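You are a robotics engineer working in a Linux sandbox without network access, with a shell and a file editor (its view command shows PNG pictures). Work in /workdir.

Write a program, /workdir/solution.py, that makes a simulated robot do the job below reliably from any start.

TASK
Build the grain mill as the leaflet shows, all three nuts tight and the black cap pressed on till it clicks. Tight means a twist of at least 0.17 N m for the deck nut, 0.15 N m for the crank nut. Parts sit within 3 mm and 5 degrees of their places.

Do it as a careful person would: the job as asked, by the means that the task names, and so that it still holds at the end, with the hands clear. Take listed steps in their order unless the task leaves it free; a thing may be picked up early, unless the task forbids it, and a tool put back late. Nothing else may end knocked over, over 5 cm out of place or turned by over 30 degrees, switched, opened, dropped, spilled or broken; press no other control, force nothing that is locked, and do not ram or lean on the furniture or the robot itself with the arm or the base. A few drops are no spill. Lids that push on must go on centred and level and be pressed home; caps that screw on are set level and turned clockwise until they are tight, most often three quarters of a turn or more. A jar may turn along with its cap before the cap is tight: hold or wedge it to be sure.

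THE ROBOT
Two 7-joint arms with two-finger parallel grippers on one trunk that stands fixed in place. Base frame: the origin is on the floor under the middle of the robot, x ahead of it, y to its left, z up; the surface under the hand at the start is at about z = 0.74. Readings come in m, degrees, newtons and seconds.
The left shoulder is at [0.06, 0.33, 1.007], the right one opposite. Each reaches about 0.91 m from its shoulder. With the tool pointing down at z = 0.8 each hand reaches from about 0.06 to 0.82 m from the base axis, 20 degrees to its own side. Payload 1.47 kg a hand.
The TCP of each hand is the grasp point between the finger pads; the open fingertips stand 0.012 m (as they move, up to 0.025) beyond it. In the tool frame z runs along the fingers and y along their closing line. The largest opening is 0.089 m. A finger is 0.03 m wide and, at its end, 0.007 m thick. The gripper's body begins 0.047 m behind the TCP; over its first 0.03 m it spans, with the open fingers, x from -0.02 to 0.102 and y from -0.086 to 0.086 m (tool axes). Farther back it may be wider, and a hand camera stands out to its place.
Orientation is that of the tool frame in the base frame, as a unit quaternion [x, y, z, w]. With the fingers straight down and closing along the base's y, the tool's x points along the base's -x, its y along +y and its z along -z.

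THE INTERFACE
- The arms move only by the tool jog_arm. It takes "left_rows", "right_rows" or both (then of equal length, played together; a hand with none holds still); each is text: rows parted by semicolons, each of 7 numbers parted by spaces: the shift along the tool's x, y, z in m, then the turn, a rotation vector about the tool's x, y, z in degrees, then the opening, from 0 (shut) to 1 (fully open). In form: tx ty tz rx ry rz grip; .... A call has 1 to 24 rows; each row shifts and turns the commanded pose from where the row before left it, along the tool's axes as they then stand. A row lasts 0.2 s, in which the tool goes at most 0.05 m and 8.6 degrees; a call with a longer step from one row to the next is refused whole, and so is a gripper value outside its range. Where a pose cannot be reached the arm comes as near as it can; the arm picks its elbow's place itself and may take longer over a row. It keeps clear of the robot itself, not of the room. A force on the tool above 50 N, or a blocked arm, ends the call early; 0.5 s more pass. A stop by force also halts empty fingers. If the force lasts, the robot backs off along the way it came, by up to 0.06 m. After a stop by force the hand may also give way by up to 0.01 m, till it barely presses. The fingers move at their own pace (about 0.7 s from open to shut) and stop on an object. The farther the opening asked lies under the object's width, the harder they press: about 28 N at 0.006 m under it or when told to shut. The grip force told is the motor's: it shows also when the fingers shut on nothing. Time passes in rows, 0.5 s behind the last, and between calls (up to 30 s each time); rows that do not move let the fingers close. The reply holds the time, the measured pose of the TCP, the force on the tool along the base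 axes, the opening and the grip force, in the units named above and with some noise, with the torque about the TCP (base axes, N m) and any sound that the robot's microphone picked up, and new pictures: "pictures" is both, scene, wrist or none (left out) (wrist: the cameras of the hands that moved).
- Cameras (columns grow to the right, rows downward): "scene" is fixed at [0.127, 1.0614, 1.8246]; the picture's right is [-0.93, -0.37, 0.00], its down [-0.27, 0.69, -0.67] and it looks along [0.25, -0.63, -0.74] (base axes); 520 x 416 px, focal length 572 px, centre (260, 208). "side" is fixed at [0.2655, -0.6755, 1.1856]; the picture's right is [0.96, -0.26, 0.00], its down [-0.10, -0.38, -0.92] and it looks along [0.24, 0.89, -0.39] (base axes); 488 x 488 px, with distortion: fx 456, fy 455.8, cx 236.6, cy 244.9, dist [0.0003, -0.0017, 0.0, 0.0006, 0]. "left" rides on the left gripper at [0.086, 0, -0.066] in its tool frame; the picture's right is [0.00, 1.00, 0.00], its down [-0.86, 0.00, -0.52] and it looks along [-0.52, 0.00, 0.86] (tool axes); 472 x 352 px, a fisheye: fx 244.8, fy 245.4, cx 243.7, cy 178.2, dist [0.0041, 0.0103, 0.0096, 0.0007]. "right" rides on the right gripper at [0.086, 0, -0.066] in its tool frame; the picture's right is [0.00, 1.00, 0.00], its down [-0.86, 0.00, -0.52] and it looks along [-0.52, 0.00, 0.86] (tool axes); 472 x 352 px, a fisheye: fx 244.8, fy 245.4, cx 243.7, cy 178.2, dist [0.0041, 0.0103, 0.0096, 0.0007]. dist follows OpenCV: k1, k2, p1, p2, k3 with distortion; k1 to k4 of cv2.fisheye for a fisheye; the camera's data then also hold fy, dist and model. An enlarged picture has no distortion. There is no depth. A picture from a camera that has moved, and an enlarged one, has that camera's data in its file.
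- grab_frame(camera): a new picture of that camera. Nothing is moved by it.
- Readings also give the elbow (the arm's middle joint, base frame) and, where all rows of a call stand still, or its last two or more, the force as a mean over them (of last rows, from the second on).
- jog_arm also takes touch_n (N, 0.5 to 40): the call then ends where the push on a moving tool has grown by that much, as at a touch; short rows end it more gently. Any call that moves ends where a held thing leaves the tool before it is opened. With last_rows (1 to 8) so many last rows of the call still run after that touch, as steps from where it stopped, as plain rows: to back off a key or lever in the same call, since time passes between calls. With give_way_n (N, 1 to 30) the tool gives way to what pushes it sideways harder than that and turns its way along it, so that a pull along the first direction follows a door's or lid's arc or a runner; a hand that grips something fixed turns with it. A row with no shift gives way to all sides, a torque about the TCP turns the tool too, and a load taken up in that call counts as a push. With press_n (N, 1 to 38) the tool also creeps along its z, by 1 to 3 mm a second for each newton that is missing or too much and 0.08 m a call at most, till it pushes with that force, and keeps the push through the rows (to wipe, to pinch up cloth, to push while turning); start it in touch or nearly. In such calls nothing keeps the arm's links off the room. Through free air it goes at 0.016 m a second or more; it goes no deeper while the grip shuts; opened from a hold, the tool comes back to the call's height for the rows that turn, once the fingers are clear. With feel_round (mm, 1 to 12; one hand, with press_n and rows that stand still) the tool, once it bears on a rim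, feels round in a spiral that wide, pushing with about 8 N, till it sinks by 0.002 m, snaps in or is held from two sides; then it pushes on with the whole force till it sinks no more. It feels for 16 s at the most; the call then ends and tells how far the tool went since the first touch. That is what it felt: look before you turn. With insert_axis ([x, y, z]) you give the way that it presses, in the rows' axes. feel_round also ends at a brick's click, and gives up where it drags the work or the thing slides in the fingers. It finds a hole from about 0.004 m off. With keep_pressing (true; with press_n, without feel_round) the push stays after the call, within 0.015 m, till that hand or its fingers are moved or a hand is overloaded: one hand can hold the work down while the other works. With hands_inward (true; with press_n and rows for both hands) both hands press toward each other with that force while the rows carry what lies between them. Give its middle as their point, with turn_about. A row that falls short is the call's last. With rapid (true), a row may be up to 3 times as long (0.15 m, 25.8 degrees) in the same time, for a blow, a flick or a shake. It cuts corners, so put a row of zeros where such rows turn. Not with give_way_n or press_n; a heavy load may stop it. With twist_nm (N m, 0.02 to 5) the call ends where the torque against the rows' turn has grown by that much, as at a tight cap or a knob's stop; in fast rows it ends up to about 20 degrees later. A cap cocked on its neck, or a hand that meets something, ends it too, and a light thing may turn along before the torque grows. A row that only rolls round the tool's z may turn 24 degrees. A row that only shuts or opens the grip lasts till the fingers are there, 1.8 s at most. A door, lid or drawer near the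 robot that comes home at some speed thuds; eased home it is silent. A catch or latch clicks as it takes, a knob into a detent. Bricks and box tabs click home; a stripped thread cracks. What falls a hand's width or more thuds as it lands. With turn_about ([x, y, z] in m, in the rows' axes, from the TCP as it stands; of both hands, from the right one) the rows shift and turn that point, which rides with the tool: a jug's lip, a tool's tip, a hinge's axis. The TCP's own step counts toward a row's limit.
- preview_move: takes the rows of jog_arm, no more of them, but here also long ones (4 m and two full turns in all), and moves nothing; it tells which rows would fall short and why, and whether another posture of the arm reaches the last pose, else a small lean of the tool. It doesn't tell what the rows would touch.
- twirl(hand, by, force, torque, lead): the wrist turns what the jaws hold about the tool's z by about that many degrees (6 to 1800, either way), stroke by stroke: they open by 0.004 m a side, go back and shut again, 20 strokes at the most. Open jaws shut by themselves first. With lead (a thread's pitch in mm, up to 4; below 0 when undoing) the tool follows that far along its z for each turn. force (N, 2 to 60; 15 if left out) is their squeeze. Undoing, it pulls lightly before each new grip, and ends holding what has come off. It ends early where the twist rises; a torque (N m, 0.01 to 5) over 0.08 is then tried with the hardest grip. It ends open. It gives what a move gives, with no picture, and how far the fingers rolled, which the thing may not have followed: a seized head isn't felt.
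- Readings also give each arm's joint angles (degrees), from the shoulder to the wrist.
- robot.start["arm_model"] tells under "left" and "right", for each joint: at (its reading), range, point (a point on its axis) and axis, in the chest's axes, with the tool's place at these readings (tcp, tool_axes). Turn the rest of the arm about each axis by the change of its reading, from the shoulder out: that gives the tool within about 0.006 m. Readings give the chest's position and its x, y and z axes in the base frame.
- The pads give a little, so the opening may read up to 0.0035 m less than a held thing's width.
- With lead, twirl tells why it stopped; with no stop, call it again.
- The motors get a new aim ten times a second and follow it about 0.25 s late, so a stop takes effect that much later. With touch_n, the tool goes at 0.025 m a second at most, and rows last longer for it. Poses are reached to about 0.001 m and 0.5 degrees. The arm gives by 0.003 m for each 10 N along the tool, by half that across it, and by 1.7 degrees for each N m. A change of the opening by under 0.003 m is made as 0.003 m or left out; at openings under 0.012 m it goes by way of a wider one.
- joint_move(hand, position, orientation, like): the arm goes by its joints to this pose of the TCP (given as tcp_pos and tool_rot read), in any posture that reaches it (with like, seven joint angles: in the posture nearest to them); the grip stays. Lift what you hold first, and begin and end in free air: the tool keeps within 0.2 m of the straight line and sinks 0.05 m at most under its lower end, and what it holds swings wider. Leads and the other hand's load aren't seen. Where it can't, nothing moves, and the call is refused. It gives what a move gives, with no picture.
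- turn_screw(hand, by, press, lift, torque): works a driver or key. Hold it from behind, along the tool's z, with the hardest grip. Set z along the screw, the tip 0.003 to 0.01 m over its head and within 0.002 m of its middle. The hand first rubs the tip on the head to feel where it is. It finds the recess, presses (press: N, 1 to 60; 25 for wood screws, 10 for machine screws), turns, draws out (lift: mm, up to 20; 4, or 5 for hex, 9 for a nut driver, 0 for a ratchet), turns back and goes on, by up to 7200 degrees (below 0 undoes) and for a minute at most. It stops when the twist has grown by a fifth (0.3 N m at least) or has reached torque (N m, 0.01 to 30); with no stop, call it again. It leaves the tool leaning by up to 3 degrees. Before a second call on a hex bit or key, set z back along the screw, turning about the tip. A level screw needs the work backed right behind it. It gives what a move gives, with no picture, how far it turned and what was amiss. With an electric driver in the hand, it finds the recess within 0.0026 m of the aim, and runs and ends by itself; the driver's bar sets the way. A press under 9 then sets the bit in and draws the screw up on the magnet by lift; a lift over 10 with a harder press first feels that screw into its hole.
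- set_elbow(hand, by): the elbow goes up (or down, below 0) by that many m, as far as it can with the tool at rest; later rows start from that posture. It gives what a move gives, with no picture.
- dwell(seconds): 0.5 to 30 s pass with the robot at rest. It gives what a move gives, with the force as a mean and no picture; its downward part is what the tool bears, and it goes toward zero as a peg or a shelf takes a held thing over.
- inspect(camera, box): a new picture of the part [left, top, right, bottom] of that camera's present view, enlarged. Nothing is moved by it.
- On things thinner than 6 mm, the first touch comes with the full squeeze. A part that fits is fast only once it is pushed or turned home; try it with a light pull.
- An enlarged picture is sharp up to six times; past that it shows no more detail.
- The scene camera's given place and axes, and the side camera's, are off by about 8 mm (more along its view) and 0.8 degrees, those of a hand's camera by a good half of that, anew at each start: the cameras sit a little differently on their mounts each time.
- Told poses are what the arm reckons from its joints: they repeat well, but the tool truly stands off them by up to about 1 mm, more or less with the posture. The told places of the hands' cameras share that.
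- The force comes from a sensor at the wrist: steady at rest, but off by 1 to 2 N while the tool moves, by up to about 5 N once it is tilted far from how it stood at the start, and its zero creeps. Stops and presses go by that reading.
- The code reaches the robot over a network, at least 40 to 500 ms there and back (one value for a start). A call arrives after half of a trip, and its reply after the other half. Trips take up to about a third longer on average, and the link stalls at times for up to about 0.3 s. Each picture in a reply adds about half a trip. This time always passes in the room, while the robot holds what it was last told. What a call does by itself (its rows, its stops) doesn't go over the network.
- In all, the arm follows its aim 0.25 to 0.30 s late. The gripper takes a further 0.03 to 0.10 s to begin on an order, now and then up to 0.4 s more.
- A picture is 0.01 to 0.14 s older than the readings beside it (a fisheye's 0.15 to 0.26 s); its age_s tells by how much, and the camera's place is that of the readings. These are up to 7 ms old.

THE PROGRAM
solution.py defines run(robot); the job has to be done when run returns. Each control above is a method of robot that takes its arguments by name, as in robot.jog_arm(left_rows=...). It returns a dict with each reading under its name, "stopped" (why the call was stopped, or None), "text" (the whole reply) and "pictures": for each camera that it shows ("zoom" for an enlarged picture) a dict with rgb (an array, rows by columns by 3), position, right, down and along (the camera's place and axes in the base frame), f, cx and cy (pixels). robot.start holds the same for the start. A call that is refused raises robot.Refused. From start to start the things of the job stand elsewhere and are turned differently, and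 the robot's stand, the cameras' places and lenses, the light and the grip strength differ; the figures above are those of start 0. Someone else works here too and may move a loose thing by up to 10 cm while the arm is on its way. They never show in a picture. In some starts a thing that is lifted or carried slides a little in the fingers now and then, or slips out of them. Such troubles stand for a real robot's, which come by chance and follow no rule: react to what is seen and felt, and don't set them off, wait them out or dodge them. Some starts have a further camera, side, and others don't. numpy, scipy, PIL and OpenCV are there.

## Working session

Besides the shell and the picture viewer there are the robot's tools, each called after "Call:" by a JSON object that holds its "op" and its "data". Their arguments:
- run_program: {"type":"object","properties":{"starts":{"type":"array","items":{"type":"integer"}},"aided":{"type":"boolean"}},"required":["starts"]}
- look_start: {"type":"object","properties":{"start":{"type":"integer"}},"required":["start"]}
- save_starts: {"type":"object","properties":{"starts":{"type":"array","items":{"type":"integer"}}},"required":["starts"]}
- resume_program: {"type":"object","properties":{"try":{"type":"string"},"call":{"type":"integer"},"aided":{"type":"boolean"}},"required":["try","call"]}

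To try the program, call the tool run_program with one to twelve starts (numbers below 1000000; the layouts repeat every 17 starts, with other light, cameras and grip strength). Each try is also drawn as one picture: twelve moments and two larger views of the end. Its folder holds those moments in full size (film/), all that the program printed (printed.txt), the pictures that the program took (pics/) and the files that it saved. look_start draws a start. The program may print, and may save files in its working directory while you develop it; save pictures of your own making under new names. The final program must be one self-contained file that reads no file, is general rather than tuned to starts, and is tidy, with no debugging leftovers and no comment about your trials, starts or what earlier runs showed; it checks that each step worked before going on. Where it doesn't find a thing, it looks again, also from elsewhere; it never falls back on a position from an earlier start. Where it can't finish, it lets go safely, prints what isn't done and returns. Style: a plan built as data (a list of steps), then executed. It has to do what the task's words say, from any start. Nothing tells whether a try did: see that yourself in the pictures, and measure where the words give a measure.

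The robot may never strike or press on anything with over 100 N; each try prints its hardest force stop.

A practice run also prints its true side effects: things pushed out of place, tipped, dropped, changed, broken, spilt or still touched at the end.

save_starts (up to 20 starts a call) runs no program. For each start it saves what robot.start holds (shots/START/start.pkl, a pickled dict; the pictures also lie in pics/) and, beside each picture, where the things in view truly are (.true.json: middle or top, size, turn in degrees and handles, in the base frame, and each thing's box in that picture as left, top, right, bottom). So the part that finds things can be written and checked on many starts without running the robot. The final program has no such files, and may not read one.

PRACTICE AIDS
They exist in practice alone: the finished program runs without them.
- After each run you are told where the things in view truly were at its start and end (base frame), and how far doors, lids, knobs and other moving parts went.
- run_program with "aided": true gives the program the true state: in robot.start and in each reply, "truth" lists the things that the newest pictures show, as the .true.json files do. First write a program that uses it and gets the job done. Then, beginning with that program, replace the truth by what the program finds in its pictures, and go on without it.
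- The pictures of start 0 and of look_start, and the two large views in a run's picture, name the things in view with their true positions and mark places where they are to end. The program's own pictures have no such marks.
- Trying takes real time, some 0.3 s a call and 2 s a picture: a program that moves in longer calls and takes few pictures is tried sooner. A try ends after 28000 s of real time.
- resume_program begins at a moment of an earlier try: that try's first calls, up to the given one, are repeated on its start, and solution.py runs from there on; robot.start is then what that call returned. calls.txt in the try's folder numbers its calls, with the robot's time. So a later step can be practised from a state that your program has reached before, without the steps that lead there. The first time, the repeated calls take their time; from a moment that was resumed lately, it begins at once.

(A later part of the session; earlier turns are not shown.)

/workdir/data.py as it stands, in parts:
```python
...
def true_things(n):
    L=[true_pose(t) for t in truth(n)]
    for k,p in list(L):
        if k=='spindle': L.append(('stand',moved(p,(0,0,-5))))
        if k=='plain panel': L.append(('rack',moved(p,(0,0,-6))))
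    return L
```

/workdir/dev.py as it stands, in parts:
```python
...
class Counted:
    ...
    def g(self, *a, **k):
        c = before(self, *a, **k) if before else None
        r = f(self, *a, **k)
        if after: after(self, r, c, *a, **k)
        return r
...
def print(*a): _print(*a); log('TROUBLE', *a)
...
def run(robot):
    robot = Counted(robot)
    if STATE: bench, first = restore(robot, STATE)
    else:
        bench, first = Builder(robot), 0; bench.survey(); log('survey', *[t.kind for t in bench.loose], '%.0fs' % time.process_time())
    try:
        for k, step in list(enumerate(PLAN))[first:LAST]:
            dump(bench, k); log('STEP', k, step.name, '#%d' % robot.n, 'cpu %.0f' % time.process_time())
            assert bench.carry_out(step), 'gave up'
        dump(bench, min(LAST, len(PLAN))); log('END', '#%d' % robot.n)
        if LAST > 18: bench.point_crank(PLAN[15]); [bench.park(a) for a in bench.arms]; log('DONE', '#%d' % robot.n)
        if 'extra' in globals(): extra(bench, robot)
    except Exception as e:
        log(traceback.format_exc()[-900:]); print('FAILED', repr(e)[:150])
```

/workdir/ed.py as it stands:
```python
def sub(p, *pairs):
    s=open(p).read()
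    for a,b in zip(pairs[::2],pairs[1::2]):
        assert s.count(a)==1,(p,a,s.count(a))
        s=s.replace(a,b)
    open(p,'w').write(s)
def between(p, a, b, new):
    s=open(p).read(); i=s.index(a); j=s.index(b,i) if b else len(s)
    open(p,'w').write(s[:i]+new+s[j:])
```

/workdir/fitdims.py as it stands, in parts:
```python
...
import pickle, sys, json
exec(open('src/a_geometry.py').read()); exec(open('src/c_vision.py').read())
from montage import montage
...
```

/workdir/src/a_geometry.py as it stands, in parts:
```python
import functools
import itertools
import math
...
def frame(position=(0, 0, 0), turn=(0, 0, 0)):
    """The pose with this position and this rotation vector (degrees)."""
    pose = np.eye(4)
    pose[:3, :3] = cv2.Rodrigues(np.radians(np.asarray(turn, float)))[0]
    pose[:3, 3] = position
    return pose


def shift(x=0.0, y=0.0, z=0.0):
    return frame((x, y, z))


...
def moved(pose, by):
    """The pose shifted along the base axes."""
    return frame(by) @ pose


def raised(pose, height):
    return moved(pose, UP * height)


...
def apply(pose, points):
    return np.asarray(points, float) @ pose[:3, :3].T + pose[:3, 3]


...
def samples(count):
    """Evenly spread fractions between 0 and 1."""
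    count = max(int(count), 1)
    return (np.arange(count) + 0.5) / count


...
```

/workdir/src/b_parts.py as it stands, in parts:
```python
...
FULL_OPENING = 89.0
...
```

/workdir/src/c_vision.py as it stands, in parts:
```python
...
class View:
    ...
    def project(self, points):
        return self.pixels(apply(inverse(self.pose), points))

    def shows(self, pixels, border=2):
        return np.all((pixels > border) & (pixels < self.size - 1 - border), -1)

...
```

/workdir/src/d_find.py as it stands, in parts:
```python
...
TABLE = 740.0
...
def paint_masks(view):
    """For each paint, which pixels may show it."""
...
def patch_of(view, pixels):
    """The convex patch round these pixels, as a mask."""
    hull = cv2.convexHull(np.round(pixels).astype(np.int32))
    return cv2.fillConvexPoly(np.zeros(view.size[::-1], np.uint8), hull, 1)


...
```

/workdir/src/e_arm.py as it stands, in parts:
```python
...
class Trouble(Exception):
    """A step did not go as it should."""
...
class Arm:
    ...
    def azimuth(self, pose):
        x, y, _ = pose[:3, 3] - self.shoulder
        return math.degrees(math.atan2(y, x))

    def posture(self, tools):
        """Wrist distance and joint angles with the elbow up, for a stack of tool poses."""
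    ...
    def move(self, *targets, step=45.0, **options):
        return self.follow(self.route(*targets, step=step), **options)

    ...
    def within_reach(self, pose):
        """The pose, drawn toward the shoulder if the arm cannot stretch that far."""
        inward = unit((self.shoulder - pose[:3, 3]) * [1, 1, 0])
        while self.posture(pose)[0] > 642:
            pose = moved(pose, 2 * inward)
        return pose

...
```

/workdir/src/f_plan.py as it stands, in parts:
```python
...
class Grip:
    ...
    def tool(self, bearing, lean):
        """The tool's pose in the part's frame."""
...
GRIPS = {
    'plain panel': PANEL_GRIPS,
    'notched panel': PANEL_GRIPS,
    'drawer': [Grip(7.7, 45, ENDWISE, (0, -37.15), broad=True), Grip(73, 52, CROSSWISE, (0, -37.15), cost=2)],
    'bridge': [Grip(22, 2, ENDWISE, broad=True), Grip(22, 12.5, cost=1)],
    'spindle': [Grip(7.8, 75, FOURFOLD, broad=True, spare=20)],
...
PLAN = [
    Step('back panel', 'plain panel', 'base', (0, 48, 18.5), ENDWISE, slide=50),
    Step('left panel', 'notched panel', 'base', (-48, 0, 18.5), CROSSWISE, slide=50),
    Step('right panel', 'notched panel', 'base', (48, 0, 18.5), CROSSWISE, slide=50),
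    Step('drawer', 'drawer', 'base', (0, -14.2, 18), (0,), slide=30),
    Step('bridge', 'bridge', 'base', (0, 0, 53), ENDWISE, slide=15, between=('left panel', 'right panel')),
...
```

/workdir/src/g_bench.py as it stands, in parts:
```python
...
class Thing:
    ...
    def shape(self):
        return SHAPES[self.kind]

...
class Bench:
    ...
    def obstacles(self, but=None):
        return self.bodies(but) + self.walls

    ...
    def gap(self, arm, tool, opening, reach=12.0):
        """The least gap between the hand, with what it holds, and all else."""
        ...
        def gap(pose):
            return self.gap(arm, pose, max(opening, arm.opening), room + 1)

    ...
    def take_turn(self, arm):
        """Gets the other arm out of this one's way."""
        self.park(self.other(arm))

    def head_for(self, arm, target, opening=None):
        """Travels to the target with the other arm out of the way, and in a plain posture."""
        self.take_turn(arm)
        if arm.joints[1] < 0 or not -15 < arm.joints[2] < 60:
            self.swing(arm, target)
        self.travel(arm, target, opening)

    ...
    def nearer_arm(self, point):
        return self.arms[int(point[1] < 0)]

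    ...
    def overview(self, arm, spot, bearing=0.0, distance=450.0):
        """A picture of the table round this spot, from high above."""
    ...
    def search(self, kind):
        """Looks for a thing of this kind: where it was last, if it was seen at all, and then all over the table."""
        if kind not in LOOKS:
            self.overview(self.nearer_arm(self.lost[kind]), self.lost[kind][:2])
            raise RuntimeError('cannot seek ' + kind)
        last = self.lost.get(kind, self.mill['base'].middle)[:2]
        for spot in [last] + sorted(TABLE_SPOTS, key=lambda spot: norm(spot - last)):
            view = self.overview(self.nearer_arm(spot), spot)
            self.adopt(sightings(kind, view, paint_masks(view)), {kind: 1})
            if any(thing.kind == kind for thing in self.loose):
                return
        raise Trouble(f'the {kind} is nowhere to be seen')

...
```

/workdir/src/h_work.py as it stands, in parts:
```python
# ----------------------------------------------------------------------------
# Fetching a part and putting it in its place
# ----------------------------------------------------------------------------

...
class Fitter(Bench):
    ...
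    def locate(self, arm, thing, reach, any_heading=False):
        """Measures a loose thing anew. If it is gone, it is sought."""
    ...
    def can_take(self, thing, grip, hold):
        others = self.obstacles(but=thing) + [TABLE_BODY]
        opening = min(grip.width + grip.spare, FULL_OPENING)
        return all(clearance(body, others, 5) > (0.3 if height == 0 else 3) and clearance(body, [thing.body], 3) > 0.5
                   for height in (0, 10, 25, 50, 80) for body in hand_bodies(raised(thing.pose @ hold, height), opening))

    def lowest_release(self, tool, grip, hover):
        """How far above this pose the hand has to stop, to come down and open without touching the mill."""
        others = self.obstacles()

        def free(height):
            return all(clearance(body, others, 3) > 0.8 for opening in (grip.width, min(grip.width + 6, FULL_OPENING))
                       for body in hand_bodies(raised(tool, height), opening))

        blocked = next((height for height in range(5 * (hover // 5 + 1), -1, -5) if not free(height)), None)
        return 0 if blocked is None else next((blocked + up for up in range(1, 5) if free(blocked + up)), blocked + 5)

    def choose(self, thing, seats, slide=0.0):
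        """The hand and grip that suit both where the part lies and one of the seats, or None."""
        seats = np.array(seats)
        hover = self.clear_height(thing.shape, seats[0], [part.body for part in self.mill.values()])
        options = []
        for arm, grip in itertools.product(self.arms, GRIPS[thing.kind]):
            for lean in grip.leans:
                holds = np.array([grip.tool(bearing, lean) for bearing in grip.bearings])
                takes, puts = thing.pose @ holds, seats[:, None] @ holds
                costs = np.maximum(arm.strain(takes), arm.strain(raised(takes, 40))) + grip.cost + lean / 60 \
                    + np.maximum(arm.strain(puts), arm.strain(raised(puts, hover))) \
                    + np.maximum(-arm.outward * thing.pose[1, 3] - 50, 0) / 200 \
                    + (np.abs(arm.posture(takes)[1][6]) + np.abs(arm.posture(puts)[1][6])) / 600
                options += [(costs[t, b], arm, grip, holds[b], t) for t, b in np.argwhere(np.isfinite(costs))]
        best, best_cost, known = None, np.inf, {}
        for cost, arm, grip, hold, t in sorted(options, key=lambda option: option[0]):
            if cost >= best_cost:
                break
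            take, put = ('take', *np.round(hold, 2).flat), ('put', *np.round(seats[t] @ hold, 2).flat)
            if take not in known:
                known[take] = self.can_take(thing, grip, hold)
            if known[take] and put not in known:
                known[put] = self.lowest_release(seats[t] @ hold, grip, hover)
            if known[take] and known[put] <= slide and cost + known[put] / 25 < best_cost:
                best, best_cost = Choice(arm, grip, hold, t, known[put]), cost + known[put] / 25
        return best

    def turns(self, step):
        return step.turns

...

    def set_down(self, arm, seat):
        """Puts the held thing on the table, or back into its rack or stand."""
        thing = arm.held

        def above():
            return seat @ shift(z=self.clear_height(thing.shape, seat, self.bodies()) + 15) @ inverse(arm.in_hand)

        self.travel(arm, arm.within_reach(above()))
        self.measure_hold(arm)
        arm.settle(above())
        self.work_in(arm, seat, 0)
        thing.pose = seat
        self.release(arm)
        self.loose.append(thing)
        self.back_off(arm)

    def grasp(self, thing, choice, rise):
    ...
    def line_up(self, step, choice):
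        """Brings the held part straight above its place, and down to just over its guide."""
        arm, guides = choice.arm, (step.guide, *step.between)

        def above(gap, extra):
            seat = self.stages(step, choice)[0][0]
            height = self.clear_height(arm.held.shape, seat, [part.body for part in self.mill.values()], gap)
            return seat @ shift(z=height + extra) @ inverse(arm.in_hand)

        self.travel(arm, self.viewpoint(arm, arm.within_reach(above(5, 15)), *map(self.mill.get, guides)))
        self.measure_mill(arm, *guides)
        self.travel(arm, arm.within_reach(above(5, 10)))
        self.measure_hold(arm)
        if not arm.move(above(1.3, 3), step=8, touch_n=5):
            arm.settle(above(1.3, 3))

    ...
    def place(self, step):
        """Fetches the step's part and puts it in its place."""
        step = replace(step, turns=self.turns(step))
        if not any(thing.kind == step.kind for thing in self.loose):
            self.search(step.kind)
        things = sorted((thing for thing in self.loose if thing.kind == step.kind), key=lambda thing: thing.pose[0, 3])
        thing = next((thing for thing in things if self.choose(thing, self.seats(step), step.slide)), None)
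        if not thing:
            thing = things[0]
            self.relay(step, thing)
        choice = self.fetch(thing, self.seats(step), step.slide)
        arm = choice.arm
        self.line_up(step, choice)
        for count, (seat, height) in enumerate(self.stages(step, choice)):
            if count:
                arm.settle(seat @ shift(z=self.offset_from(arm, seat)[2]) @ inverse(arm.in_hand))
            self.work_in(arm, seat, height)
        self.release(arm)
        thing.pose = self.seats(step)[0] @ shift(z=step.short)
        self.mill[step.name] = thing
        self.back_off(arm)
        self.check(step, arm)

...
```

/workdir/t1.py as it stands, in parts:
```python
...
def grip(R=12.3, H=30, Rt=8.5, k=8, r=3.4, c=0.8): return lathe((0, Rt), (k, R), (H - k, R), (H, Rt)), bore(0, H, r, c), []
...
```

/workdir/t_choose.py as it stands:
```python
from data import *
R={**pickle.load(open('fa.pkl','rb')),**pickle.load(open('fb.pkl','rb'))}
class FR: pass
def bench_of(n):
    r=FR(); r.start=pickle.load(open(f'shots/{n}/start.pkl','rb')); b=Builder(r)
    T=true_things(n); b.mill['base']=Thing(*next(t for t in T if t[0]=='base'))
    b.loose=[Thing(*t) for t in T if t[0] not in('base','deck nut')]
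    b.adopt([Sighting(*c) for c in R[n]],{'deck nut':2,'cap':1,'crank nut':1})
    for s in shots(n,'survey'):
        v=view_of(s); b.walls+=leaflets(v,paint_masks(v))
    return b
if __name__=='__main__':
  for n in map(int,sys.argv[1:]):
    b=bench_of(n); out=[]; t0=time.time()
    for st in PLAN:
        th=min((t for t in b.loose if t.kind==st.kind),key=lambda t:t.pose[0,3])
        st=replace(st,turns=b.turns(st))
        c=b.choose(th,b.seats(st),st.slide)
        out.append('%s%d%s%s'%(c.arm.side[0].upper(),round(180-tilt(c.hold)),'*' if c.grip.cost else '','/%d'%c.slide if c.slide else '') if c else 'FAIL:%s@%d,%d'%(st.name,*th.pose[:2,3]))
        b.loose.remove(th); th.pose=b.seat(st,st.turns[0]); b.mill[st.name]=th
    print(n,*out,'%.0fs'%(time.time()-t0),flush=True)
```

View /workdir/v/m.png

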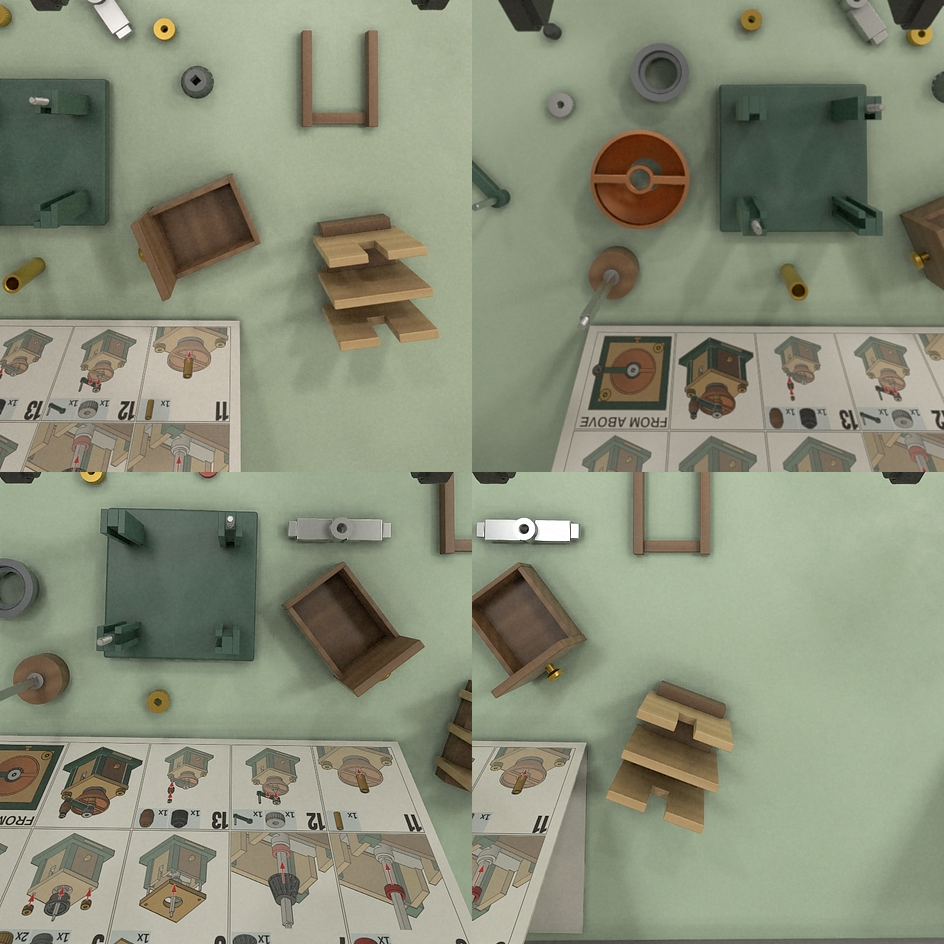

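```bash
cd /workdir && cat > t_x.py <<'E'
from t_choose import *
for n in range(17):
    b=bench_of(n) if n==0 else b
    T=true_things(n); base=next(t for t in T if t[0]=='base')[1]
    seat=base@shift(z=84); g=GRIPS['cone burr'][0]
    out=[]
    for arm in b.arms:
        for lean in (0,5,10):
            out.append('%s%d:%s'%(arm.side[0],lean,'/'.join('%d'%arm.posture(raised(moved(g.tool(arm.azimuth(base),lean),seat[:3,3]),h))[0] for h in ((12,88,102) if lean==0 else (102,)))))
    print(n,base[:2,3],*out)
E
python t_x.py
```

```text
0 [616. 151.] l0:520/542/547 l5:527 l10:505 r0:668/685/689 r5:670 r10:647
1 [605. -32.] l0:589/608/612 l5:593 l10:570 r0:556/576/581 r5:562 r10:539
2 [609. -57.] l0:606/624/629 l5:609 l10:587 r0:548/569/574 r5:554 r10:532
3 [655. 133.] l0:562/582/586 l5:567 l10:545 r0:687/703/707 r5:688 r10:665
4 [588.  10.] l0:553/573/578 l5:558 l10:536 r0:563/583/588 r5:568 r10:546
5 [591.  39.] l0:541/562/567 l5:547 l10:525 r0:581/601/605 r5:586 r10:563
6 [608.  58.] l0:547/568/572 l5:553 l10:531 r0:606/624/629 r5:609 r10:587
7 [590.  62.] l0:530/551/556 l5:536 l10:514 r0:594/613/617 r5:597 r10:575
8 [599.  32.] l0:551/571/576 l5:557 l10:534 r0:584/603/608 r5:588 r10:566
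9 [625.  41.] l0:569/589/594 l5:574 l10:552 r0:610/628/633 r5:613 r10:591
10 [665.  -8.] l0:627/645/649 l5:629 l10:607 r0:619/637/642 r5:622 r10:600
11 [629. 124.] l0:541/561/566 l5:547 l10:524 r0:661/678/682 r5:663 r10:640
12 [621.  39.] l0:567/587/591 l5:572 l10:549 r0:606/624/629 r5:609 r10:587
13 [663. 154.] l0:563/583/588 l5:568 l10:546 r0:706/722/726 r5:706 r10:684
14 [621. 152.] l0:524/546/551 l5:531 l10:509 r0:673/689/693 r5:674 r10:652
15 [646.  96.] l0:566/586/590 l5:571 l10:549 r0:658/675/679 r5:659 r10:637
16 [620.   6.] l0:582/601/605 l5:586 l10:564 r0:587/607/611 r5:592 r10:569
```

```bash
cd /workdir && python - <<'E'
from ed import sub, between
sub('src/a_geometry.py', "import functools\n", "import copy\nimport functools\n")
sub('src/h_work.py', '''    def lowest_release(self, tool, grip, hover):''', '''    def lowest_release(self, thing, tool, grip, hover):''',
'''        others = self.obstacles()

        def free(height):''', '''        others = self.obstacles(but=thing)

        def free(height):''', "self.lowest_release(seats[t] @ hold", "self.lowest_release(thing, seats[t] @ hold",
"arm.move(above(1.3, 3), step=8", "arm.move(above(5, 0), above(1.3, 3), step=8",
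'''        things = sorted((thing for thing in self.loose if thing.kind == step.kind), key=lambda thing: thing.pose[0, 3])
''', '''        things = self.stock(step.kind)
''', "        if not any(thing.kind == step.kind for thing in self.loose):\n", "        if not self.stock(step.kind):\n")
between('src/h_work.py', "    # Fetching\n", "    def set_down(", '''    def ahead(self, step):
        """The bench as it will be when this step is due."""
        later = copy.copy(self)
        later.loose, later.mill = list(self.loose), dict(self.mill)
        for earlier in itertools.takewhile(lambda earlier: earlier.name != step.name, PLAN):
            if earlier.name not in later.mill:
                later.loose = [thing for thing in later.loose if thing not in later.stock(earlier.kind)[:1]]
                later.mill[earlier.name] = Thing(earlier.kind, later.seat(earlier, later.turns(earlier)[0]))
        return later

    # Fetching

    def fetch(self, thing, seats, slide=0.0):
        """Takes the thing up in a way that suits one of the seats. Returns the choice."""
        def chosen():
            choice = self.choose(thing, seats, slide)
            if not choice:
                raise Trouble(f'no hand can take the {thing.kind} as it stands')
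            return choice

        choice = chosen()
        arm = choice.arm
        rise = max(apply(thing.pose, thing.shape.corners)[:, 2].max() - thing.pose[2, 3] - choice.grip.low, 0) + 8
        lookouts = [arm.within_reach(raised(thing.pose @ choice.hold, rise + up) @ shift(z=-back))
                    for up, back in ((15, 50), (40, 20), (65, 0), (90, 0), (120, 0))]
        self.take_turn(arm)
        self.head_for(arm, max(lookouts, key=lambda tool: self.gap(arm, tool, FULL_OPENING, 6)), FULL_OPENING)
        self.locate(arm, thing, 8, any_heading=True)
        if thing.kind in ('spindle', 'cone burr'):
            choice = chosen()
        self.grasp(thing, choice, rise)
        return choice

    def bare_spots(self, radius):
        """Yields spots of the table that are bare this far round, the handiest first."""
        for middle in (0, 250, -250):
            view = self.overview(self.nearer_arm((470, middle)), (470, middle))
            bare = paint_masks(view)['table']
            for spot in sorted(itertools.product(range(350, 600, 20), range(middle - 160, middle + 161, 20)),
                               key=lambda spot: math.hypot(spot[0] - 440, spot[1] / 2)):
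                angles = 2 * np.pi * samples(16)
                ring = view.project(np.array([*spot, TABLE]) + radius * np.stack([np.cos(angles), np.sin(angles), 0 * angles], 1))
                if view.shows(ring).all() and bare[patch_of(view, ring) > 0].mean() > 0.98:
                    yield spot

    def relay(self, step, thing):
        """Sets the thing down on a bare spot from which a hand can take it to its place when its step is due."""
        later = self.ahead(step)
        for spot in self.bare_spots(thing.shape.radius + 30):
            seats = [frame((*spot, TABLE), (0, 0, turn)) for turn in range(0, 360, 45)]
            if self.choose(thing, seats):
                seats = [seat for seat in seats if later.choose(Thing(thing.kind, seat), later.seats(step), step.slide)]
                if seats and self.choose(thing, seats):
                    choice = self.fetch(thing, seats)
                    return self.set_down(choice.arm, seats[choice.seat])
        raise Trouble(f'no hand can take the {thing.kind} to its place')

    def bring_forward(self):
        """Moves the parts that the growing mill would shut in."""
        for step in PLAN:
            later = self.ahead(step)
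            for thing in later.stock(step.kind)[:1]:
                if not later.choose(thing, [thing.pose], np.inf) and self.choose(thing, [thing.pose], np.inf):
                    self.relay(step, thing)

''')
sub('src/g_bench.py', '''    # Ways
''', '''    def stock(self, kind):
        """The loose things of this kind, the nearest first."""
        return sorted((thing for thing in self.loose if thing.kind == kind), key=lambda thing: thing.pose[0, 3])

    # Ways
''', "            if any(thing.kind == kind for thing in self.loose):\n", "            if self.stock(kind):\n")
sub('dev.py', "'%.0fs' % time.process_time())\n", "'%.0fs' % time.process_time()); bench.bring_forward()\n")
E
cat > t_x.py <<'E'
from t_choose import *
for n in map(int,sys.argv[1:]):
    b=bench_of(n); t0=time.time()
    b.relay=lambda st,th: print(n,'relay',st.name)
    b.bring_forward(); print(n,'%.0fs'%(time.time()-t0),end=' ')
E
(python t_x.py 0 1 2 3 4 5 6 7 8 > a.txt 2>&1 & python t_x.py 9 10 11 12 13 14 15 16 > b.txt 2>&1; wait); cat a.txt b.txt; python build.py 19
```

```text
0 2s 1 2s 2 2s 3 2s 4 2s 5 2s 6 2s 7 2s 8 2s 9 2s 10 relay sleeve
10 2s 11 2s 12 2s 13 2s 14 relay back deck nut
14 2s 15 2s 16 2s 
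```

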